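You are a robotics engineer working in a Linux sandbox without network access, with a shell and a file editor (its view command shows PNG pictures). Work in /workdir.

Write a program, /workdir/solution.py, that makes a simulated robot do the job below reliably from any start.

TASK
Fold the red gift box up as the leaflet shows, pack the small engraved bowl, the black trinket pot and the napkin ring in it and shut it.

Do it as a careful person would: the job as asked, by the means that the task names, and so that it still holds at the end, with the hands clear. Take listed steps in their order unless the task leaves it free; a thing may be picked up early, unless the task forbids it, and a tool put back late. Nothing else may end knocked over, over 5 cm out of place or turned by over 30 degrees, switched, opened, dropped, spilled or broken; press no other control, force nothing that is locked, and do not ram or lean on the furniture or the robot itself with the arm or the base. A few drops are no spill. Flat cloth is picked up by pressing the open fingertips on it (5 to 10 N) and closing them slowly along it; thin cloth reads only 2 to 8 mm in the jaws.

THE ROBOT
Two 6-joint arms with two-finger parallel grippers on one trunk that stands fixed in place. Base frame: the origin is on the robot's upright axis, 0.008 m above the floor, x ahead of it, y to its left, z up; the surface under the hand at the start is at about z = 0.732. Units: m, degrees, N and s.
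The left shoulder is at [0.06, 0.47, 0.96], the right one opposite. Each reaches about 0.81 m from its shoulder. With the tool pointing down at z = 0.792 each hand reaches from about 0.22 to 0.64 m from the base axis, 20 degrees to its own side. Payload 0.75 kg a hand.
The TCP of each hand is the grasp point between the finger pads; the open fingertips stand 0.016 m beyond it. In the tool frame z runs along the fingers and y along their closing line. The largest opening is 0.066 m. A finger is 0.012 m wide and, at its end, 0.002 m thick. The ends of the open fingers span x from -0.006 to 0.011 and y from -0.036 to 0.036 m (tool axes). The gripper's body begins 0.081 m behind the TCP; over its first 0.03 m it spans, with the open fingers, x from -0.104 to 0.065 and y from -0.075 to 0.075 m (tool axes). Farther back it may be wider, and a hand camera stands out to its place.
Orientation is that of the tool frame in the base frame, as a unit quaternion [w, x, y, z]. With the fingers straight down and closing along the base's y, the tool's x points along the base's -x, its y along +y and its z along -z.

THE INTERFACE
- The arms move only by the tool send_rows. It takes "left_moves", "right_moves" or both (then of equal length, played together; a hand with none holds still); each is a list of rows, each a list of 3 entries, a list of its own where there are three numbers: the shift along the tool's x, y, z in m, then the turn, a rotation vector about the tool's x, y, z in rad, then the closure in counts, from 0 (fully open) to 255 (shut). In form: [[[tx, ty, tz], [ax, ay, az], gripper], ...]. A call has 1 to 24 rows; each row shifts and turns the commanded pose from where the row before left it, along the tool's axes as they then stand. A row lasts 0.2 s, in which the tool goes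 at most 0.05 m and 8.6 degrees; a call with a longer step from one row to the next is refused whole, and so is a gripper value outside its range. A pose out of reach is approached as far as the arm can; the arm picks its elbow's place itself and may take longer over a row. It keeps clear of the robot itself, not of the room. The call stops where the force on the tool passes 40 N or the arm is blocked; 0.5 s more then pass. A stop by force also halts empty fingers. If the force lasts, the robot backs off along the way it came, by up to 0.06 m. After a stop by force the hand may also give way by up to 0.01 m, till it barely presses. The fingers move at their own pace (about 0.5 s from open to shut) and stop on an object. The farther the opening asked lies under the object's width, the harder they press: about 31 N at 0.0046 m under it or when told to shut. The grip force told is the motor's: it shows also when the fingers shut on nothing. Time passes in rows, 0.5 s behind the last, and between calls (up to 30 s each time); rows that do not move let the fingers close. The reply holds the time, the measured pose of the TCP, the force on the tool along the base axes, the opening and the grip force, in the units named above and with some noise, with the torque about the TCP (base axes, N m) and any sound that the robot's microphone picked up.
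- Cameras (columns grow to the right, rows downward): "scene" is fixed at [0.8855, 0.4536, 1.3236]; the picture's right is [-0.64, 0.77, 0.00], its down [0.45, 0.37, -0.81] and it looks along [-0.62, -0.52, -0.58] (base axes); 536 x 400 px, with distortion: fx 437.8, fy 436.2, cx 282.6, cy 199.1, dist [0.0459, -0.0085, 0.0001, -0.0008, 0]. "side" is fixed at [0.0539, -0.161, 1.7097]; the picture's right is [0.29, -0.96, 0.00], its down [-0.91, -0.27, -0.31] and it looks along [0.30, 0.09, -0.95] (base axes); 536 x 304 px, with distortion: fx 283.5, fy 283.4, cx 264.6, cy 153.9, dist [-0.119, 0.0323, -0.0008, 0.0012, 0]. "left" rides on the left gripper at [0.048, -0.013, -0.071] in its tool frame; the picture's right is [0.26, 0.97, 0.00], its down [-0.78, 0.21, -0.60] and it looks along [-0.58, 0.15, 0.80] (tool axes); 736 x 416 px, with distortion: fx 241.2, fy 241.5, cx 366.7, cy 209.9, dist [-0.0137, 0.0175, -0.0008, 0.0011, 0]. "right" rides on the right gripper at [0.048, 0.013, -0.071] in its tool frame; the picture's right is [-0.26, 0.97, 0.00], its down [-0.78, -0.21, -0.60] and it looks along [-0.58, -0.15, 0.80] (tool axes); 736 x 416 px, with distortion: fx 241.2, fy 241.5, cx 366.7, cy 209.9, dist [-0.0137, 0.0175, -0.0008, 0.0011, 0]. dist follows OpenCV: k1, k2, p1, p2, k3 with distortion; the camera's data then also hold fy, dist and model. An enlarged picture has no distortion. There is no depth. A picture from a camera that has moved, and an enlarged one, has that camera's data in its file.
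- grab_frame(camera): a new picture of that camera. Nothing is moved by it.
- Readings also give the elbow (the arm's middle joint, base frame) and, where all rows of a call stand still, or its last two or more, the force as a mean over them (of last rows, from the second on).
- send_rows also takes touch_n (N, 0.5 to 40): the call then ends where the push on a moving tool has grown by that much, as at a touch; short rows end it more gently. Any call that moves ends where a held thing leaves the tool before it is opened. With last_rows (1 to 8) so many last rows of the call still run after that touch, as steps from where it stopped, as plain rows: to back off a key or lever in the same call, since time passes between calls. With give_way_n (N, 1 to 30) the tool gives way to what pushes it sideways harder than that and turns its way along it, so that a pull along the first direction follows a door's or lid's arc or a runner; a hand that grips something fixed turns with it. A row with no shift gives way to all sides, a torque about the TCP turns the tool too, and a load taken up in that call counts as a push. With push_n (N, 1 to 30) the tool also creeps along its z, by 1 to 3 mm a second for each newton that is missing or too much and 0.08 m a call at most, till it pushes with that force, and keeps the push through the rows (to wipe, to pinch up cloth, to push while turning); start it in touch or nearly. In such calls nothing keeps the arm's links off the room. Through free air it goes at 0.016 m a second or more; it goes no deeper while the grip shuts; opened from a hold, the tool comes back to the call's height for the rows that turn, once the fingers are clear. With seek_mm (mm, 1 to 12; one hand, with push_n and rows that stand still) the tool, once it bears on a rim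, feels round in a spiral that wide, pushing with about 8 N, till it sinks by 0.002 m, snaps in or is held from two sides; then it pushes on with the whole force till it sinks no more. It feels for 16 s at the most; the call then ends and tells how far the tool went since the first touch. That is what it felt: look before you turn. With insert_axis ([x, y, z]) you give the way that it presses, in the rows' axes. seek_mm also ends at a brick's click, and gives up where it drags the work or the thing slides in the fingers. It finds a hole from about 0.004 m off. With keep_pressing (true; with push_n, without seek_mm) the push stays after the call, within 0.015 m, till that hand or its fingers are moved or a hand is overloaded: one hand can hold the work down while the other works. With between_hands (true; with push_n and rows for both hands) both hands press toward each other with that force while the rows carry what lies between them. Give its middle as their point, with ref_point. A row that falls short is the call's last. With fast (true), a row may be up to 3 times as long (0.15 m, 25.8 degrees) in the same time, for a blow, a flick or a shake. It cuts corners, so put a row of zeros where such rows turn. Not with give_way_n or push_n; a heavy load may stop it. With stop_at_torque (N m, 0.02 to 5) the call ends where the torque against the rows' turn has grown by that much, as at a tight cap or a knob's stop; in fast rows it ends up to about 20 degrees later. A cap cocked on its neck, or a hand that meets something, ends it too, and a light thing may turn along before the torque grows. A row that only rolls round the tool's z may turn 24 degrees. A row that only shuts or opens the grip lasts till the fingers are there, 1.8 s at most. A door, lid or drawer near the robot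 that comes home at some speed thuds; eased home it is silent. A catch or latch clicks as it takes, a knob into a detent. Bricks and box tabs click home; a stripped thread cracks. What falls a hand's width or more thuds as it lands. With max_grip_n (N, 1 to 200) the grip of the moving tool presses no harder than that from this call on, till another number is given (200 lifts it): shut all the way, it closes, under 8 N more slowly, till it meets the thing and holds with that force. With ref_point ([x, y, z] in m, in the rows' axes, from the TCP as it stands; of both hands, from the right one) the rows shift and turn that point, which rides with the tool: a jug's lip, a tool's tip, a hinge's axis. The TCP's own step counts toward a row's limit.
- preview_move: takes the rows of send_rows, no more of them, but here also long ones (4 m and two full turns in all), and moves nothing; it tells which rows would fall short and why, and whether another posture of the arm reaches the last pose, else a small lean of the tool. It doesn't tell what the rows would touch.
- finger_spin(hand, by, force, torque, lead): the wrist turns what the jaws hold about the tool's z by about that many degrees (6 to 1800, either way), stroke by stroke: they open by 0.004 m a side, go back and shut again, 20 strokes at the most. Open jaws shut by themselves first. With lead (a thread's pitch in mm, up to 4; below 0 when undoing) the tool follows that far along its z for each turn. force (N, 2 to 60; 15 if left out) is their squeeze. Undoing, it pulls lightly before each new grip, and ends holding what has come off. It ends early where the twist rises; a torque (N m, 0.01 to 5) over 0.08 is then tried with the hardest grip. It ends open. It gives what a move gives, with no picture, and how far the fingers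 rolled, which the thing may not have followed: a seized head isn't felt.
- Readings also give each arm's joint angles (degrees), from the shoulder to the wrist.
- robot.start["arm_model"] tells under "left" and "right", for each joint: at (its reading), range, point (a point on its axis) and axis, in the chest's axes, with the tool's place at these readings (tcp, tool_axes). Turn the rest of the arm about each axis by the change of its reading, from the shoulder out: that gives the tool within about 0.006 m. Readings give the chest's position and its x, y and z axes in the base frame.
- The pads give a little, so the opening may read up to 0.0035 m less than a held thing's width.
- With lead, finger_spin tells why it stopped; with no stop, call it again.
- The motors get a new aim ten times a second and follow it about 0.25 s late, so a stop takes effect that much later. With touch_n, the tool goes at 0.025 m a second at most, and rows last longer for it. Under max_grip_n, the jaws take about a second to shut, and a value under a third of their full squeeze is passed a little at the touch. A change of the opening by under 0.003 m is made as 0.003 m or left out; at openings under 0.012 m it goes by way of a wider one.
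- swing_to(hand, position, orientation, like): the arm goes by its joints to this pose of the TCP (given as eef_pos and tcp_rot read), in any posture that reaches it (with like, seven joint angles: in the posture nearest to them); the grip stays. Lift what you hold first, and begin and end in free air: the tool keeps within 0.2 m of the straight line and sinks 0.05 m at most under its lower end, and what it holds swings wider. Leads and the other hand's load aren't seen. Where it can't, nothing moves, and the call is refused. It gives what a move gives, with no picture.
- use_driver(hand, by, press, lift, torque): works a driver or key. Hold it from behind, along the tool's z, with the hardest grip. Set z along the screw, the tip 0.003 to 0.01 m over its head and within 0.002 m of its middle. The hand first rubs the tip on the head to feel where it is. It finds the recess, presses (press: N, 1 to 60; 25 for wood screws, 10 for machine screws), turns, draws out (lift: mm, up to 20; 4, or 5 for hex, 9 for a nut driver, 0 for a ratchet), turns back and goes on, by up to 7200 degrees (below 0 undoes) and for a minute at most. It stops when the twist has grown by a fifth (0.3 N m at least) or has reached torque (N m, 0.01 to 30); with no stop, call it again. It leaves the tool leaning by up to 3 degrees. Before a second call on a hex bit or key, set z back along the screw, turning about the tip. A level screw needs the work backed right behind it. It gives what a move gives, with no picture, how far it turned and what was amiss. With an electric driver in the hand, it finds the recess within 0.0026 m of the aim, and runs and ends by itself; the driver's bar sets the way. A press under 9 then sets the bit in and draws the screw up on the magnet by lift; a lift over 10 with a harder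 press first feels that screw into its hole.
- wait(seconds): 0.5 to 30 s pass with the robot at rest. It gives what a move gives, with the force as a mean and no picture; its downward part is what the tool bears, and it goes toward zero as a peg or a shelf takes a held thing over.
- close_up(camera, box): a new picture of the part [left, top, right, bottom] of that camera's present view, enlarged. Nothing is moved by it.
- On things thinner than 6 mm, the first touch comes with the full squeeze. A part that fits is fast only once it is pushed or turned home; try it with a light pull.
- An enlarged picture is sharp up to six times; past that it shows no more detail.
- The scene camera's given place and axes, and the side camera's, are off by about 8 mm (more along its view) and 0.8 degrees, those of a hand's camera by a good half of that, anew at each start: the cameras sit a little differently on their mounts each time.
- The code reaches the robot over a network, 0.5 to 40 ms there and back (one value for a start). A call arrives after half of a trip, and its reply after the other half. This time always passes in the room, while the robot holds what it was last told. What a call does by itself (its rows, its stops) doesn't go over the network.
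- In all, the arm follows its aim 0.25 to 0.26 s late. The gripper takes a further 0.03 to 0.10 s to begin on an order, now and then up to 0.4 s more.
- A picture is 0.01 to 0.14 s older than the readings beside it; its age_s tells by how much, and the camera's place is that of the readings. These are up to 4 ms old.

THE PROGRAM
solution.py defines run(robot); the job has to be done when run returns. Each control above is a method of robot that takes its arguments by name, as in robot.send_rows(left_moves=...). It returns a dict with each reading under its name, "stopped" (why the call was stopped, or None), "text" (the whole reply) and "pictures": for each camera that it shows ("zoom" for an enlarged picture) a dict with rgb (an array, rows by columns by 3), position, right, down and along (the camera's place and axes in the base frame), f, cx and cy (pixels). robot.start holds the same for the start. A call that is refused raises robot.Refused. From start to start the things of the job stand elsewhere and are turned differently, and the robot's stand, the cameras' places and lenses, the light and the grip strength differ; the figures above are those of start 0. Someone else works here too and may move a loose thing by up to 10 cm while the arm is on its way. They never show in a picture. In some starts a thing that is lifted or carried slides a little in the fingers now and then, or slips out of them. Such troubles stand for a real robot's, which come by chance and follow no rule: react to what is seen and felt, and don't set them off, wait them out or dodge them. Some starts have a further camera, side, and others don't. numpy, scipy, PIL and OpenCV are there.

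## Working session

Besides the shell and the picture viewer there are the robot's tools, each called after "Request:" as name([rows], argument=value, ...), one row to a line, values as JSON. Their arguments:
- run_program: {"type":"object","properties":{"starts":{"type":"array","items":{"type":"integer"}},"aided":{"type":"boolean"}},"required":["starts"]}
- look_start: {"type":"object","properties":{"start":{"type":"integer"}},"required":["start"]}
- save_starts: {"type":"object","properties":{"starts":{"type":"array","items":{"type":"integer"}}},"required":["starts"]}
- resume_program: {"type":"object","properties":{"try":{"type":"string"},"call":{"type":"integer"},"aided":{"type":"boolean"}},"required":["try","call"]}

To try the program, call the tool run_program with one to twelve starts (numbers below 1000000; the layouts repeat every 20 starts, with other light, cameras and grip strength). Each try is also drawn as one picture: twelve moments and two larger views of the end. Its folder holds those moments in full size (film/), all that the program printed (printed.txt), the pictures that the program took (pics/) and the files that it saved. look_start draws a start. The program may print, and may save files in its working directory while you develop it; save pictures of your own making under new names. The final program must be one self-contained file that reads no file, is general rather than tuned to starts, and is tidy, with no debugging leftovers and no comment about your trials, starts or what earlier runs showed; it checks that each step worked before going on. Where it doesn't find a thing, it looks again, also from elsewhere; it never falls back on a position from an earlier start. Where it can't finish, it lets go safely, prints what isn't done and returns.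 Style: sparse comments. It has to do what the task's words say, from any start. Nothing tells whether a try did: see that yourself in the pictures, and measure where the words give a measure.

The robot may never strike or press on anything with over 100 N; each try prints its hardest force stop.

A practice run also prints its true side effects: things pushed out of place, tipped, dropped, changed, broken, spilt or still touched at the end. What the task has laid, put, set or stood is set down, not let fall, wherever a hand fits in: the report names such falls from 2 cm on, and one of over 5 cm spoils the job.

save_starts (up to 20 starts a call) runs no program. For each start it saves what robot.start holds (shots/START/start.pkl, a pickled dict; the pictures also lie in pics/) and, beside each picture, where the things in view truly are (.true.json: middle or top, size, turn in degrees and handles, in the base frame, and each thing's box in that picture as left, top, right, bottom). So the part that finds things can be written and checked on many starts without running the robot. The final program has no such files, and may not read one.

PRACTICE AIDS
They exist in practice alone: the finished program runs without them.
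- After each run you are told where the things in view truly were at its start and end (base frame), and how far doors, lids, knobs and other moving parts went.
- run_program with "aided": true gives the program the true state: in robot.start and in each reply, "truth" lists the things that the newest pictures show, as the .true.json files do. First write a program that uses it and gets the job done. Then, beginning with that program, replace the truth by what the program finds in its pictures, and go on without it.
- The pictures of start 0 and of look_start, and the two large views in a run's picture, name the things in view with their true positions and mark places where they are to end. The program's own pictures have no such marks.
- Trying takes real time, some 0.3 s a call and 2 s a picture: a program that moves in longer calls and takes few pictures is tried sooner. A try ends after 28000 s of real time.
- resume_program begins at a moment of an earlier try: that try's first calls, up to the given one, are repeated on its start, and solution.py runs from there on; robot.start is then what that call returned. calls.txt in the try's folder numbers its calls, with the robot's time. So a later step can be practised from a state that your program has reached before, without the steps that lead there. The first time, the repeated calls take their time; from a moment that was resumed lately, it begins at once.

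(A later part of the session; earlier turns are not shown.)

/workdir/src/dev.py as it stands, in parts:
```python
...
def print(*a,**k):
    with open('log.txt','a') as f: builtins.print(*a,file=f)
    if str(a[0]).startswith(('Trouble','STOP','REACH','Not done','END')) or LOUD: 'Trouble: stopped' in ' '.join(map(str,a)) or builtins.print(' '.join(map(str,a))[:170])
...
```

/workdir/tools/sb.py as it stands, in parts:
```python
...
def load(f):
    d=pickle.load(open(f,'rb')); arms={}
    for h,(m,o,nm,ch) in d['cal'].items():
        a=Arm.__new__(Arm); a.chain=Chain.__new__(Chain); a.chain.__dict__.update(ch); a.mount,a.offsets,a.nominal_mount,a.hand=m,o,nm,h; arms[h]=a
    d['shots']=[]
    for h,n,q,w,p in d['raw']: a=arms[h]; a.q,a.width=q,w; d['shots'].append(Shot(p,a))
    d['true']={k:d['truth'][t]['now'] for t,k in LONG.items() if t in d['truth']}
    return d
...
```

```bash
cd /workdir; cat runs/101_start218/log.txt; tail -30 runs/101_start311/log.txt; cat src/g_eyes.py
```

```text
KEEP 00 0
== 0 finding the box
KEEP 01 28
== 1 making room
rims 7 0.88@334,-304 0.84@428,-164 0.71@316,-174 0.32@224,4 0.31@454,28
rims 1 0.75@334,-305
rims 1 0.62@333,-303
rims 1 0.71@315,-173
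rims 1 0.72@315,-173
rims 1 0.74@427,-164
rims 1 0.73@426,-164
rims 7 0.87@398,-374 0.77@490,-370 0.72@544,-452 0.32@224,2 0.30@454,28
KEEP 02 89
== 2 laying the box straight
94 see 0.97 330,137,737y6  | bowl=398,-372,747 box=325,139,738y7 pot=491,-367,748 ring=544,-448,749
104 see 0.96 340,70,737y11  | box=335,72,738y12
KEEP 03 133
== 3 the far side
137 see 0.96 339,71,737y12  | 
142 see 0.93 338,71,737y12  | 
high 145 fold_flap>lift_flap right -12,-10,31
155 see 0.94 336,74,737y13 fS18 | box=333,74,738y13 fFE=-1 fS=17
161 see 0.95 336,72,737y13  | box=332,73,738y13
168 see 0.93 335,72,737y13 fS86 | box=332,72,738y13 fBE=-13 fFE=-13 fS=86
KEEP 04 169
== 4 the near side
173 see 0.97 336,72,737y13  | 
181 see 0.97 408,-32,737y14  | box=405,-30,738y14
186 see 0.95 407,-32,737y14  | 
Trouble: the left arm can't reach [ 0.3 -0.   0.8]
193 see 0.97 406,-36,737y13  | box=402,-34,738y14
198 see 0.91 405,-35,737y13  | 
Trouble: the left arm can't reach [ 0.3 -0.   0.8]
205 see 0.95 403,-40,737y13  | box=399,-39,738y14
210 see 0.92 402,-40,737y13  | 
Trouble: the left arm can't reach [ 0.3 -0.   0.8]
217 see 0.97 401,-44,737y13  | box=398,-42,738y14
225 see 0.97 406,-34,737y14  | box=402,-33,738y15
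230 see 0.90 405,-34,737y14  | 
Trouble: the left arm can't reach [ 0.3 -0.   0.8]
237 see 0.97 406,-35,737y14  | box=402,-34,738y15
242 see 0.94 405,-34,737y14  | box=403,-33,738y15
Trouble: the left arm can't reach [ 0.3 -0.   0.8]
249 see 0.97 406,-37,737y14  | box=403,-36,738y15
254 see 0.89 405,-36,737y14  | box=403,-35,738y15
Trouble: the left arm can't reach [ 0.3 -0.   0.8]
Not done 4 the near side
END 
539 see 0.89 380,-110,742y-1  | box=374,-114,742y-1
547 see 0.89 380,-109,742y-1 K79 | K=78
KEEP 12 548
== 12 the back wall
552 see 0.88 382,-110,742y-0  | 
560 see 0.94 382,-111,742y-1  | box=374,-115,742y-1
576 see 0.90 383,-112,742y-1 B19 L2 | B=21 L=-1 fBE=87 nW=93
592 see 0.91 383,-113,742y-1 B39 L3 | B=41 L=0 box=374,-116,742y-1
KEEP 13 595
== 13 packing
599 see 0.88 382,-114,742y-1 B39 L3 | B=40 box=373,-117,742y-1
rims 2
rims 7 0.86@404,-374 0.83@514,-368 0.56@326,-418 0.41@688,-78 0.28@480,-46
rims 1 0.71@512,-368
rims 1 0.72@511,-368
630 see 0.87 381,-114,742y-1 B39 L3 | ring=324,-90,756
rims 2 0.77@331,-87
rims 1 0.76@402,-376
rims 1 0.59@402,-372
648 see 0.87 382,-113,742y-1 B39 L3 | bowl=371,-146,755
rims 2 0.85@380,-142 0.76@332,-86 0.24@323,-134 0.21@437,-160
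rims 1 0.68@325,-429
rims 1 0.69@325,-430
668 see 0.89 381,-113,742y-1 B39 L3 | pot=423,-91,755
rims 2 0.85@379,-142 0.76@331,-86 0.56@427,-91 0.24@438,-140 0.24@322,-134
KEEP 14 668
== 14 shutting the lid
675 see 0.91 381,-114,742y-1 B38 L3 | 
698 see 0.89 381,-114,742y-1 B90 L92 K78 nBE84 fBE85 | B=88 K=85 L=94 fBE=90 fW=96 nBE=90
END B=88 F=90 K=85 L=94 T=94
from f_find import *  # BUILD-DROP


def lattice(xs, ys, zs, step=10):
    axes = [np.linspace(a, b, 2 + int((b - a) / step)) for a, b in (xs, ys, zs)]
    return np.stack(np.meshgrid(*axes), -1).reshape(-1, 3) / 1000


HAND_BODY = np.vstack([lattice((-28, 28), (-77, 77), (-98, -66), 20), lattice((38, 65), (-23, 23), (-90, -62), 20),
                       lattice((-110, -60), (-23, 23), (-135, -85), 20)])
FINGER_BODY = np.vstack([lattice((-2.5 - 0.34 * d, 7.5 + 0.2 * d), (0, 2 + 0.445 * d), (16 - back, 16 - back))
                         for back in range(0, 81, 6) for d in [min(back, 45)]])
NOMINAL_TABLE = 0.74

# Views of the table: fingertip x, y and height, lean toward x and y, and the way that the camera looks.
WIDE_VIEWS = {"left": [(0.27, 0.38, 0.23, 0, 0, 0), (0.27, 0.22, 0.23, 22, 0, 0), (0.29, 0.1, 0.23, 0, 8, 0),
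                       (0.33, 0.12, 0.19, 0, 15, 90), (0.34, 0.38, 0.2, 0, 0, -80)],
              "right": [(0.28, -0.28, 0.23, 10, 0, 0), (0.42, -0.25, 0.23, 0, 0, 0), (0.36, -0.06, 0.23, 0, -10, 0),
                        (0.33, 0.02, 0.17, 0, -25, -90), (0.27, -0.02, 0.21, 15, -20, 20),
                        (0.33, -0.08, 0.2, 0, -5, 90)]}


def hand_points(T, opening):
    finger = FINGER_BODY + opening / 2 * Y
    return apply(T, np.vstack([HAND_BODY, finger, finger * [1, -1, 1]]))


class Eyes(Mover):
    """Free moves and what is known of the room. `frame` and `angles` say where the box lies and how it is folded."""

    def __init__(self, robot):
        super().__init__(robot)
        self.frame = pose(None, NOMINAL_TABLE * Z)
        self.angles = dict.fromkeys(FOLDS, 0.0)
        self.doubts = {}

    @property
    def table(self):
        return self.frame[2, 3] - CARD / 2

    @property
    def tallest(self):
        return carried(panel_poses(np.eye(4), self.angles))[:, 2].max()

    def route(self, arm, T, opening=None, clear=0.09):
        """Steps that rise to `clear` above the table, cross over, and come down on T."""
        def raised(P):
            return shifted(P, Z * max(0.0, self.table + clear - lowest(P, max(arm.opening, opening or 0))))

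        a, b = raised(arm.goal), raised(T)
        first, last = arm.joints(a)[0], arm.posture(b)
        if last is None:
            raise Failed(f"the {arm.hand} arm can't reach {np.round(T[:3, 3], 3)}")
        count = math.ceil(max(gap(a, b)[0] / 0.04, np.abs(last - first).max() / 6, 1))
        steps = [Step(a, speed=0.03, force=np.zeros(3))]
        for s in np.arange(1, count + 1) / count:
            R = arm.chain.fk(first + s * (last - first) + arm.offsets)[:3, :3]
            wrist = (1 - s) * apply(a, -WRIST * Z) + s * apply(b, -WRIST * Z)
            steps.append(Step(raised(pose(R, wrist + WRIST * R[:, 2])), opening, speed=0.045))
        return steps + [Step(T, speed=0.02), Step()]

    def travel(self, arm, T, opening=None, clear=0.09):
        self.go(arm, *self.route(arm, T, opening, clear))

    def park(self, arm):
        home = tool([0.3, 0.36 * arm.side, self.table + 0.22], -Z, -arm.side * X)
        if gap(arm.goal, home)[0] > 0.02:
            self.travel(arm, home, clear=max(0.15, arm.side * (self.tallest + 0.03)))
        if arm.adrift:
            self.swing(arm, home)

    def view(self, arm, x, y, height, lean_x, lean_y, heading):
        """A picture from this place; the hand leans back toward its shoulder where it has to."""
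        tip = np.array([x, y, self.table + height])
        T = tool(tip, leaning(lean_x, lean_y), turn(Z, heading) @ Y)
        hinge = unit(np.cross(Z, arm.shoulder - tip))
        T = next((P for lean in range(0, 60, 3) if arm.stretch(P := about(tip, hinge, lean) @ T) < REACH), T)
        self.go(arm, *self.route(arm, T, OPEN, min(height - 0.015, 0.14)), Step())
        if arm.adrift:
            self.swing(arm, T)
        return self.shot(arm)

    def views(self, plan):
        shots = []
        for hand, places in plan.items():
            self.park(self.other(self.arms[hand]))
            shots += [self.view(self.arms[hand], *place) for place in places]
        return shots

    def survey(self):
        """Find the blank, the leaflet and the table's edge, and calibrate the arms roughly on the blank."""
        for arm in self.arms.values():
            self.swing(arm, tool([0.3, 0.33 * arm.side, NOMINAL_TABLE + 0.23], -Z, Y - arm.side * X))
        shots = self.views(WIDE_VIEWS)
        for arm in self.arms.values():
            arm.seen_mount = fit_fingers([shot for shot in shots if shot.arm is arm])
            arm.mount = arm.nominal_mount @ twist(arm.seen_mount[0])
        frame, filled = find_box(shots, NOMINAL_TABLE, self.angles)
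        frame, errors = calibrate(shots, frame)
        if filled < 0.25 or np.median(errors) > 1:
            for arm in self.arms.values():
                arm.offsets = np.zeros(6)
            raise Failed("the flat box wasn't found")
        self.frame = frame
        self.edge = find_line(shots, np.arange(0.17, 0.36, 0.002), np.arange(-0.7, 0.7, 0.002), self.table, 0.7, 15)
        self.leaflet = find_line(shots, np.arange(0.42, 0.8, 0.002), np.arange(-0.2, 0.6, 0.002), self.table,
                                 2 * LEAFLET_HALF, 35)
        return True

    def refine(self):
        """Calibrate closely, around the blank at the place of work."""
        x, y, _ = self.frame[:3, 3]
        plan = {hand: [(min(x - 0.03, 0.36), y + arm.side * out, height, -lean / 2, arm.side * lean, arm.side * heading)
                       for heading, lean, out, height in ((-90, 18, 0.16, 0.19), (-30, 13, 0.06, 0.19), (20, 13, 0.1, 0.15),
                                                          (90, 15, 0.02, 0.15), (90, 28, 0.1, 0.11), (70, 0, 0.12, 0.12))]
                for hand, arm in self.arms.items()}
        self.frame, errors = calibrate(self.views(plan), self.frame)
        return np.median(errors) < 1

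    def leaflet_gap(self, points):
        x, y, z = apply(inv(self.leaflet), points).T
        return np.maximum(z * math.tan(math.radians(LEAFLET_LEAN)) - x, np.abs(y) - LEAFLET_HALF).min()

    def room(self, points):
        """How far these points keep from the leaflet and the robot's plate."""
        return min(self.leaflet_gap(points), (points - PLATE).max(1).min())

    def look(self, arm, y, height=0.15):
        """A picture from straight above the box's middle line at `y`."""
        x, y, _ = apply(self.frame, y * Y)
        return self.view(arm, np.clip(x, 0.28, 0.4), y + 0.02 * arm.side, height, 0, 17 * arm.side, 90 * arm.side)

    def see(self, shots, *folded):
        """Update the box's place from these pictures, and measure the flaps that were just folded."""
        lid = {name: self.doubts.get(name, 0.01) for name in ("back", "lid")}
        frame, angles, _ = track(shots, self.frame, self.angles, lid, (30, 20, 12, 7, 4), ~riding_on(folded))
        for name in folded:
            angles = (search_wall if name == "front" else search_flap)(shots, frame, angles, name)
            self.doubts[name] = 3
        frame, angles, found = track(shots, frame, angles, self.doubts, (6, 4, 3, 2))
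        if found < 0.4:
            raise Lost("the box isn't where it was")
        self.frame, self.angles = frame, angles

    def search(self):
        """Find the box anew, wherever it has got to."""
        shots = self.views({hand: places[:3] for hand, places in WIDE_VIEWS.items()})
        self.frame, _ = find_box(shots, self.frame[2, 3], self.angles)
        self.see(shots)
```

```bash
cd /workdir; sed -n 55,70p runs/101_start217/calls.txt | cut -c1-200; cat tools/mont.py; cat tools/sb.py; cat tools/dry.py
```

```text
55 101.0 s grab_frame
56 103.6 s send_rows
57 103.6 s grab_frame
58 105.5 s send_rows
59 105.5 s grab_frame
60 107.7 s send_rows
61 107.7 s grab_frame
62 109.8 s send_rows
63 109.8 s grab_frame
64 112.8 s send_rows
65 112.8 s grab_frame
66 115.8 s send_rows
67 115.8 s grab_frame
68 117.4 s send_rows
69 122.7 s send_rows
70 124.4 s send_rows
import sys,glob,cv2,numpy as np
d=sorted(glob.glob('/workdir/runs/*'))[-1] if len(sys.argv)<2 or sys.argv[1]=='-' else glob.glob('/workdir/runs/'+sys.argv[1]+'*')[0]
fs=sorted(glob.glob(d+'/s[0-9]*.jpg'))
if len(sys.argv)>2 and sys.argv[2]!='-': fs=[fs[i] for i in eval('np.r_['+sys.argv[2]+']') if i<len(fs)]
cols=int(sys.argv[3]) if len(sys.argv)>3 else 3
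W=int(sys.argv[4]) if len(sys.argv)>4 else 480
H=max(int(W*cv2.imread(f).shape[0]/cv2.imread(f).shape[1]) for f in fs); ims=[]
for f in fs:
    im=cv2.imread(f); k=min(W/im.shape[1],H/im.shape[0]); im=cv2.resize(im,None,fx=k,fy=k,interpolation=cv2.INTER_AREA)[:H,:W]
    ims.append(cv2.copyMakeBorder(im,0,H-im.shape[0],0,W-im.shape[1],0))
ims+=[ims[0]*0]*(-len(ims)%cols)
cv2.imwrite('/tmp/a.png',np.vstack([np.hstack(ims[i:i+cols]) for i in range(0,len(ims),cols)])); print(d,len(fs))
"benchmark of Eyes.see on saved see*.pkl"
import sys,glob,pickle,time; sys.path.insert(0,'/workdir/src')
from dev import *
import g_eyes; g_eyes.track=track
import builtins; print=builtins.print
def load(f):
    d=pickle.load(open(f,'rb')); arms={}
    for h,(m,o,nm,ch) in d['cal'].items():
        a=Arm.__new__(Arm); a.chain=Chain.__new__(Chain); a.chain.__dict__.update(ch); a.mount,a.offsets,a.nominal_mount,a.hand=m,o,nm,h; arms[h]=a
    d['shots']=[]
    for h,n,q,w,p in d['raw']: a=arms[h]; a.q,a.width=q,w; d['shots'].append(Shot(p,a))
    d['true']={k:d['truth'][t]['now'] for t,k in LONG.items() if t in d['truth']}
    return d
@functools.cache
def gauge(run):
    fs=sorted(glob.glob(run+'/see*.pkl')); d=pickle.load(open(fs[0],'rb')); out=[]
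    for f in fs[1:]:
        e=pickle.load(open(f,'rb'))
        if 'front' in e['folded']: break
        out.append((e['frame'],trueframe(d['truth']))); d=e
    return np.median([(a-b)[:3,3] for a,b in out[-5:]],0),np.median([bearing(a[:3,0])-bearing(b[:3,0]) for a,b in out[-5:]])
def ref(f,d):
    p,y=gauge(f.rsplit('/',1)[0]); T=trueframe(d['truth']); T=pose(turn(Z,y)@T[:3,:3],T[:3,3]+p); T[2,3]=d['frame'][2,3]; return T
def eyes(f,d,noise=(.003,-.004,0,0,0,.015)):
    s=Job.__new__(Job); s.frame=ref(f,d)@twist(np.array(noise)); s.angles=dict(d['angles']); s.doubts=dict(d['doubts']); return s
if __name__=='__main__':
    for f in sorted(glob.glob(f'runs/{sys.argv[1]}*/see*.pkl')):
        d=load(f)
        if not any(sys.argv[2] in k and ('ear' in k)==('ear' in sys.argv[2]) for k in d['folded']): continue
        s=eyes(f,d); t=time.time()
        if 'front' in d['folded']: s.angles.update({k:v for k,v in d['true'].items() if k not in('front','top','inner')})
        try: s.see(d['shots'],*d['folded'])
        except Failed: pass
        ks=('front','top','inner') if 'front' in d['folded'] else d['folded']; E=inv(ref(f,d))@s.frame
        bad=max(abs(s.angles[k]-d['true'][k]) for k in ks)>float(sys.argv[3]) or np.abs(E[:2,3]).max()>.003
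        print(f"\n{f[14:17]}/{f[-7:-4]} {s.found:.2f} e{I(E[:2,3])} "+' '.join(f"{s.angles[k]:.0f}/{d['true'][k]:.0f}" for k in ks)+f' {time.time()-t:.0f}s' if bad else '.',end='',flush=True)
"dry run of solution.py against a perfect robot; prints clearances per call group"
import sys,json,glob,pickle,traceback; sys.path.insert(0,'/workdir/tools')
import numpy as np
from scipy.spatial import cKDTree
from scipy.spatial.transform import Rotation
G={'__name__':'__main__'}; exec(compile(open('/workdir/solution.py').read(),'solution.py','exec'),G)
for k in 'pose apply inv turn X Y Z PANELS NAMES panel_poses inside Failed'.split(): globals()[k]=G[k]
def layout(n):
    d={}
    for f in sorted(glob.glob(f'/workdir/shots/{n}/pics/*.true.json')):
        for t in json.load(open(f))['things']: d.setdefault(t['name'],t)
    return d
def boxpts(x,y,z,st=8):
    g=np.stack(np.meshgrid(*[np.linspace(a,b,max(2,int((b-a)/st)+1)) for a,b in(x,y,z)],indexing='ij'),-1); m=np.ones(g.shape[:3],bool); m[1:-1,1:-1,1:-1]=0; return g[m]/1000
BODY=np.vstack([boxpts((-20,20),(-77,77),(-98,-66)),boxpts((-28,28),(-40,40),(-98,-66)),boxpts((-110,-60),(-23,23),(-135,-85)),boxpts((-60,-20),(-15,15),(-130,-110)),boxpts((38,65),(-23,23),(-90,-62)),boxpts((-30,30),(-30,30),(-220,-98))])
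FING=np.array([[x,y,16-d] for d in np.r_[0:45:3,45:98:6] for e in[min(d,45)] for x in np.linspace(-2.5-.34*e,7.5+.2*e,4) for y in(.1*e,1.85+.445*e)])/1000
def fingers(w): f=FING+[0,w/2,0]; return np.vstack([f,f*[1,-1,1]])
def panelpts(k):
    o=PANELS[k][3]; lo,hi=o.min(0),o.max(0); g=np.stack(np.meshgrid(np.arange(lo[0],hi[0],.005),np.arange(lo[1],hi[1],.005)),-1).reshape(-1,2); g=g[inside(o,g)]
    e=np.vstack([np.linspace(a,b,int(np.linalg.norm(b-a)/.003)+2) for a,b in zip(o,np.roll(o,-1,0))]); g=np.vstack([g,e]); return np.c_[g,np.zeros(len(g))]
PP={k:panelpts(k) for k in NAMES}
class Mock:
    class Refused(Exception): pass
    def __init__(m,n):
        m.start=pickle.load(open(f'/workdir/shots/{n}/start.pkl','rb')); m.lay=layout(n); m.start['truth']=list(m.lay.values()); m.log={}; m.dry=True; m.calls=0; m.rows=0
    def reply(m):
        r={'stopped':None,'text':'click','truth':[],'pictures':{}}
        for h,a in m.s.arms.items():
            T=a.chain.fk(a.aim); x,y,z,w=Rotation.from_matrix(T[:3,:3]).as_quat(); q=np.zeros(7); q[a.chain.real]=a.aim
            r.update({h+'_eef_pos':T[:3,3],h+'_tcp_rot':[w,x,y,z],h+'_joint angles':q,h+'_width':max(a.opening,getattr(a,'dry_width',0)),h+'_force':[0,0,0],h+'_grip_force':0})
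        return r
    def send_rows(m,**k): m.rows+=max(len(v) for n,v in k.items() if n.endswith('moves')); return m.reply()
    def wait(m,**k): return m.reply()
    def swing_to(m,hand,like,**k):
        a=m.s.arms[hand]; a.aim=np.array(like)[a.chain.real]; return m.reply()
    def check(m):
        s=m.s; st=[f.name for f in traceback.extract_stack() if f.filename=='solution.py']; fr=[f for f in traceback.extract_stack() if f.filename=='solution.py']
        i=max(j for j,f in enumerate(fr) if f.name not in('lead_to','play','commands','go','braced','travel','land','park','let_go','<listcomp>','<dictcomp>'))
        tag=(getattr(s,'phase',''),fr[i].name,fr[i+1].name if fr[i+1].name in('travel','park') else '')
        L=m.log.setdefault(tag,{}); P={}
        def rec(k,v): L[k]=min(L.get(k,9),v)
        ps=panel_poses(s.frame,s.angles); card=cKDTree(np.vstack([apply(ps[k],PP[k]) for k in NAMES]))
        for h,a in s.arms.items():
            T,pts,_=a.chain.links(a.aim); b=apply(T,BODY); f=apply(T,fingers(a.opening)); P[h]=np.vstack([b,f]); o=np.maximum(P[h]-[.165,9,.83],0)
            if hasattr(a,'cmd'): rec(h[0]+'cplate',np.linalg.norm(np.maximum(apply(a.cmd,BODY)-[.165,9,.83],0),axis=1).min())
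            rec(h[0]+'plate',np.linalg.norm(o,axis=1).min()); rec(h[0]+'body',min(card.query(b)[0].min(),b[:,2].min()-s.frame[2,3])); rec(h[0]+'fing',card.query(f)[0].min())
            rec(h[0]+'reach',.59-max(np.linalg.norm(pts[4]-pts[1]),a.stretch(getattr(a,'cmd',T)))); rec(h[0]+'roll',(175-np.abs(a.aim[[3,5]]).max())/1000); rec(h[0]+'pitch',abs(a.aim[4])/1000)
            low=P[h][P[h][:,2]<s.frame[2,3]+.28]
            if hasattr(s,'leaflet') and len(low): rec(h[0]+'leaf',s.leaflet_gap(low))
        rec('hands',cKDTree(P['left']).query(P['right'])[0].min())
LEAF={0:(.596,.066,-7.7),2:(.558,.254,-7.7),4:(.628,.322,8.4),12:(.53,.258,19.6),13:(.62,.138,16.8),14:(.734,.182,-4.9),15:(.604,.188,-9.1),16:(.692,.21,8.4),19:(.556,.228,4.2),1:(.65,.265,-11)}
EDGE={4:(.224,-.05,-2.4),14:(.236,.31,1.8),16:(.24,-.34,5.3)}
def fake(m,n):
    F=G['trueframe'](m.start['truth']); z=F[2,3]-.0016; its=[[np.array([*m.lay[k]['centre'][:2],z+.022]),m.lay[k]['size'][0]/2-.001,k] for k in G['ITEMS'] if k in m.lay]
    class Sh:
        rgb=0
        def __init__(s,a): s.arm=a
        def lookup(s,im,P): return (np.array([[[100,50,20 if 'bowl' in min(its,key=lambda i:np.linalg.norm(i[0]-P[0,0]))[2] else 90]]]),)
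    G['Dev'].shot=lambda s,a:Sh(a)
    G['fit_fingers']=lambda s:(np.zeros(6),0); G['find_box']=lambda *a:(F,1); G['calibrate']=lambda s,f:(f,[0]); G['contours']=lambda s,P,f:P[...,0]*0
    def line(s,xs,ys,h,l,most): x,y,a=(LEAF.get(n%20,(.66,.25,0)) if most>20 else EDGE.get(n%20,(.18,0,0))); return pose(turn(Z,a),[x,y,z])
    G['find_line']=line; G['find_rims']=lambda s,xs,ys,h,*a:[(1,c.copy(),r) for c,r,k in its if xs[0]<c[0]<xs[-1] and ys[0]<c[1]<ys[-1]]
    G['search_wall']=lambda s,f,a,n:{**a,**dict(zip(('back','lid'),m.s.lids.pop(0)))}
    P=G['Porter']
    if not hasattr(P,'pick0'): P.pick0,P.put0=P.pick,P.put
    def pick(s,c,*a):
        m.it=min(its,key=lambda i:np.linalg.norm(i[0]-c)); s.right.dry_width=.002 if 'bowl' in m.it[2] else 2*m.it[1]; r=P.pick0(s,c,*a); return r
    def put(s,*a): P.put0(s,*a); s.right.dry_width=0; m.it[0]=a[2]+.022*Z
    P.pick,P.put=pick,put
def dry(n,show=True):
    m=Mock(n); fake(m,n); orig=G['Arm'].lead_to; cnt=[0]
    def hook(a,T,f):
        r=a.cmd=orig(a,T,f); cnt[0]+=1
        if show and (cnt[0]%3==0 or np.abs(f-getattr(a,'f0',0)).max()>2): m.check()
        a.f0=f
        return r
    G['Arm'].lead_to=hook
    try: G['run'](m)
    except Exception: print(n,traceback.format_exc()[-900:])
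    G['Arm'].lead_to=orig
    lim={'cplate':32,'plate':24,'body':16,'reach':22,'roll':8,'pitch':15,'ands':25,'leaf':15}
    for tag,L in m.log.items():
        out=' '.join(f'{k}={abs(v)*1000:.0f}' if 'xmax' in k else f'{k}={v*1000:.0f}' for k,v in L.items() if v*1000<lim.get(k[1:],-540 if 'xmax' in k else 5 if tag[2] else -1))
        if out: print(n,*tag,':',out)
    print(n,'rows',m.rows)
if __name__=='__main__':
    for n in eval(sys.argv[1]): dry(n,len(sys.argv)<3)
```

```bash
cd /workdir; ls runs/101_start217/pics | grep png | sed -n 18,40p | paste -sd' '; sed -n 28,56p runs/101_start217/calls.txt | paste -sd' '; python3 -c "
import cv2,numpy as np
a=[cv2.imread(f'runs/101_start217/pics/{k}_right.png') for k in('055','058')]
cv2.imwrite('/tmp/a.png',np.vstack(a))"; cat src/c_vision.py | head -70
```

```text
043_right.png 046_right.png 048_right.png 050_right.png 053_right.png 055_right.png 058_right.png 065_right.png 067_right.png 069_right.png 072_right.png 074_right.png 076_right.png 079_right.png 081_right.png 084_right.png 091_right.png 093_right.png 095_right.png 098_right.png 100_right.png 102_right.png 104_right.png
28 56.0 s grab_frame 29 64.0 s send_rows 30 64.0 s grab_frame 31 66.1 s send_rows 32 66.1 s grab_frame 33 68.3 s send_rows 34 68.3 s grab_frame 35 70.8 s send_rows 36 70.8 s grab_frame 37 72.7 s send_rows 38 72.7 s grab_frame 39 74.9 s send_rows 40 74.9 s grab_frame 41 77.0 s send_rows 42 77.0 s grab_frame 43 80.0 s send_rows 44 80.0 s grab_frame 45 83.0 s send_rows 46 83.0 s grab_frame 47 84.8 s send_rows 48 90.1 s send_rows 49 91.8 s send_rows 50 96.8 s send_rows 51 96.8 s grab_frame 52 98.9 s send_rows 53 98.9 s grab_frame 54 101.0 s send_rows 55 101.0 s grab_frame 56 103.6 s send_rows
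from b_model import *  # BUILD-DROP


# Cross-sections of a finger from its tip back, in the tool's frame with y from the closing face.
FINGER = np.array([[(x, y, z) for x in xs for y in ys] for z, xs, ys in (
    (16, (-2.5, 7.5), (0, 2)), (-29, (-18, 17), (2, 22)), (-45, (-25, 22), (4, 60)), (-64, (-30, 30), (4, 60)))]) / 1000


def sample(image, pixels):
    pixels = pixels.astype(np.float32)
    return cv2.remap(image, pixels[..., 0], pixels[..., 1], cv2.INTER_LINEAR, borderMode=cv2.BORDER_REPLICATE)


def camera_reading(picture):
    U, _, V = np.linalg.svd(np.array([picture["right"], picture["down"], picture["along"]]).T)
    return pose(U @ V, picture["position"])


class Shot:
    """A picture from a hand's camera, with the joint readings that go with it."""

    def __init__(self, picture, arm):
        self.arm = arm
        self.q = arm.chain.ik(camera_reading(picture) @ inv(arm.nominal_mount), arm.q)[0]
        self.f = np.array([picture["f"], picture.get("fy", picture["f"])])
        self.centre = np.array([picture["cx"], picture["cy"]])
        self.dist = np.array(picture.get("dist", np.zeros(5)), float)
        self.rgb = cv2.GaussianBlur(picture["rgb"].astype(np.float32), (0, 0), 0.8)
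        r, g, b = np.moveaxis(self.rgb, 2, 0)
        self.redness = r - np.maximum(g, b)
        self.red = np.clip((self.redness / (r + 10) - 0.2) / 0.2, 0, 1)
        self.width = arm.width

    def fingers(self):
        """Mask of the hand's own fingers and the picture's margin."""
        mask = np.pad(np.zeros(np.subtract(self.red.shape, 2), np.float32), 1, constant_values=1)
        for side in (1, -1):
            sections = apply(inv(self.arm.mount), (FINGER + self.width / 2 * Y) * [1, side, 1])
            px = (sections[..., :2] / np.maximum(sections[..., 2:], 0.004) * self.f + self.centre).astype(np.int32)
            for a, b in zip(px, px[1:]):
                cv2.fillConvexPoly(mask, cv2.convexHull(np.vstack([a, b])), 1)
        return cv2.dilate(mask, np.ones((5, 5)))

    def hidden(self):
        """The same with the other dark parts of the robot."""
        dark = (self.red < 0.5) & (self.rgb.max(2) < 70) | (self.rgb.max(2) < 40)
        dark = cv2.morphologyEx(dark.astype(np.float32), cv2.MORPH_OPEN, np.ones((9, 9)))
        return np.maximum(self.fingers, cv2.dilate(dark, np.ones((5, 5))))

    @property
    def camera(self):
        return self.arm.chain.fk(self.q + self.arm.offsets) @ self.arm.mount

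    def pixels(self, points):
        """Pixels of points given in the camera's frame."""
        x, y = np.moveaxis(points[..., :2] / np.maximum(points[..., 2:], 1e-4), -1, 0)
        r2 = np.minimum(x * x + y * y, 4.0)
        k1, k2, p1, p2, k3 = self.dist
        x, y = np.clip(x, -9, 9), np.clip(y, -9, 9)
        radial = 1 + r2 * (k1 + r2 * (k2 + r2 * k3))
        return np.stack([x * radial + 2 * p1 * x * y + p2 * (r2 + 2 * x * x),
                         y * radial + p1 * (r2 + 2 * y * y) + 2 * p2 * x * y], -1) * self.f + self.centre

    def lookup(self, image, points):
        """What a layer of the picture shows at a grid of points in the room, and whether each is in sight."""
        px = self.pixels(apply(inv(self.camera), points))
        return sample(image, px), sample(self.fingers, px) < 0.1
```

```bash
cd /workdir; python3 -c "
import cv2,numpy as np
a=[cv2.imread(f'runs/101_start217/pics/{k}_right.png') for k in('055','058')]
cv2.imwrite('/tmp/a.png',np.vstack(a))"
```

```text
(no output)
```

View /tmp/a.png

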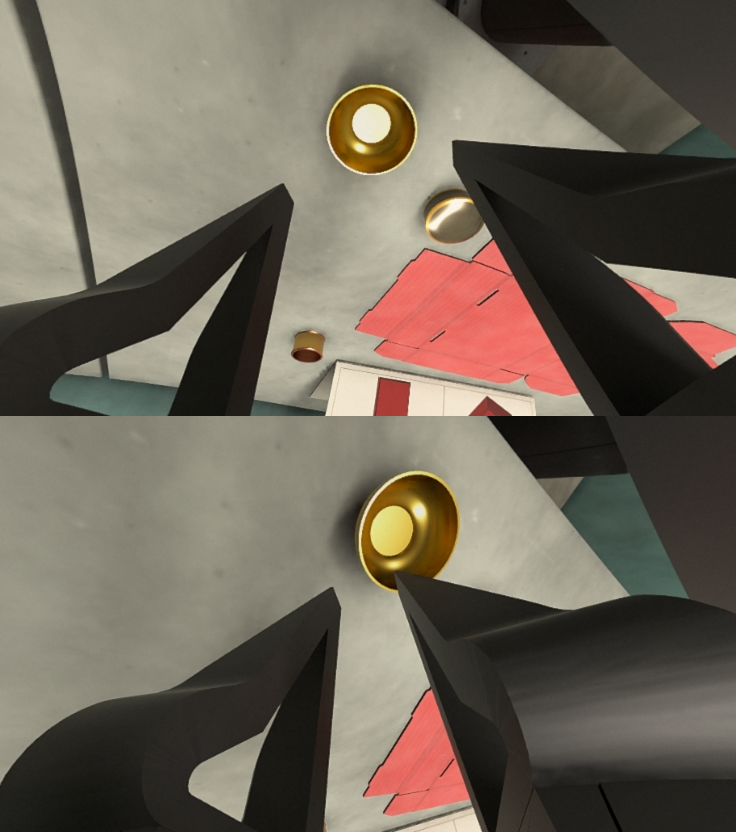

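```bash
cd /workdir; python3 - <<'E'
import pickle,glob,numpy as np
for f in sorted(glob.glob('runs/09[48]*/01_*.pkl')+glob.glob('runs/10*/01_*.pkl')+glob.glob('runs/082*/01_*.pkl')):
    d=pickle.load(open(f,'rb'))
    S=lambda T:(np.round(T[:2,3],3),round(np.degrees(np.arctan2(T[1,0],T[0,0])),1))
    print(f[5:17],S(d['leaflet']),S(d['edge']))
E
ls shots | paste -sd' '; python3 -c "
import cv2,numpy as np
a=[cv2.imread(f'/workdir/runs/101_start218/pics/000_{k}.png') for k in('scene','side') ]
a=[x for x in a if x is not None]
cv2.imwrite('/tmp/a.png',np.vstack(a))"
```

```text
082_start202 (array([0.558, 0.26 ]), np.float64(-7.7)) (array([ 0.22 , -0.552]), np.float64(6.7))
082_start204 (array([0.63, 0.32]), np.float64(7.7)) (array([ 0.224, -0.052]), np.float64(-3.1))
082_start207 (array([0.69 , 0.214]), np.float64(2.1)) (array([0.242, 0.328]), np.float64(-1.0))
082_start212 (array([0.534, 0.256]), np.float64(19.6)) (array([0.174, 0.068]), np.float64(-0.3))
094_start202 (array([0.558, 0.26 ]), np.float64(-7.7)) (array([ 0.22 , -0.552]), np.float64(6.7))
094_start204 (array([0.63 , 0.322]), np.float64(7.7)) (array([ 0.224, -0.052]), np.float64(-3.1))
094_start207 (array([0.69 , 0.212]), np.float64(2.1)) (array([0.242, 0.338]), np.float64(-1.0))
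094_start212 (array([0.534, 0.258]), np.float64(19.6)) (array([0.174, 0.148]), np.float64(-0.3))
098_start201 (array([0.662, 0.264]), np.float64(-11.9)) (array([0.232, 0.35 ]), np.float64(-4.5))
098_start203 (array([0.632, 0.068]), np.float64(8.4)) (array([ 0.174, -0.294]), np.float64(-0.3))
098_start205 (array([0.606, 0.296]), np.float64(2.8)) (array([ 0.234, -0.092]), np.float64(7.4))
098_start214 (array([0.736, 0.176]), np.float64(-5.6)) (array([0.242, 0.278]), np.float64(1.1))
098_start216 (array([0.69, 0.21]), np.float64(8.4)) (array([ 0.234, -0.296]), np.float64(6.0))
098_start219 (array([0.554, 0.234]), np.float64(4.9)) (array([ 0.188, -0.312]), np.float64(1.8))
101_start215 (array([0.606, 0.188]), np.float64(-9.8)) (array([0.174, 0.348]), np.float64(-0.3))
101_start217 (array([0.632, 0.094]), np.float64(6.3)) (array([0.208, 0.32 ]), np.float64(-0.3))
101_start218 (array([0.562, 0.204]), np.float64(-18.2)) (array([ 0.176, -0.204]), np.float64(0.4))
101_start308 (array([0.628, 0.132]), np.float64(6.3)) (array([0.188, 0.118]), np.float64(2.5))
101_start310 (array([0.668, 0.086]), np.float64(4.9)) (array([ 0.182, -0.306]), np.float64(-1.0))
101_start311 (array([0.684, 0.022]), np.float64(-8.4)) (array([0.202, 0.35 ]), np.float64(-4.5))
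0 1 10 1006 101 102 11 119 12 13 14 15 16 17 18 19 2 20 26 3 4 46 5 5013 6 7 7000 7001 7002 7003 7004 7005 7006 7007 7008 7009 7010 7011 7012 7013 7014 7015 7016 7017 7018 7019 8 9
```

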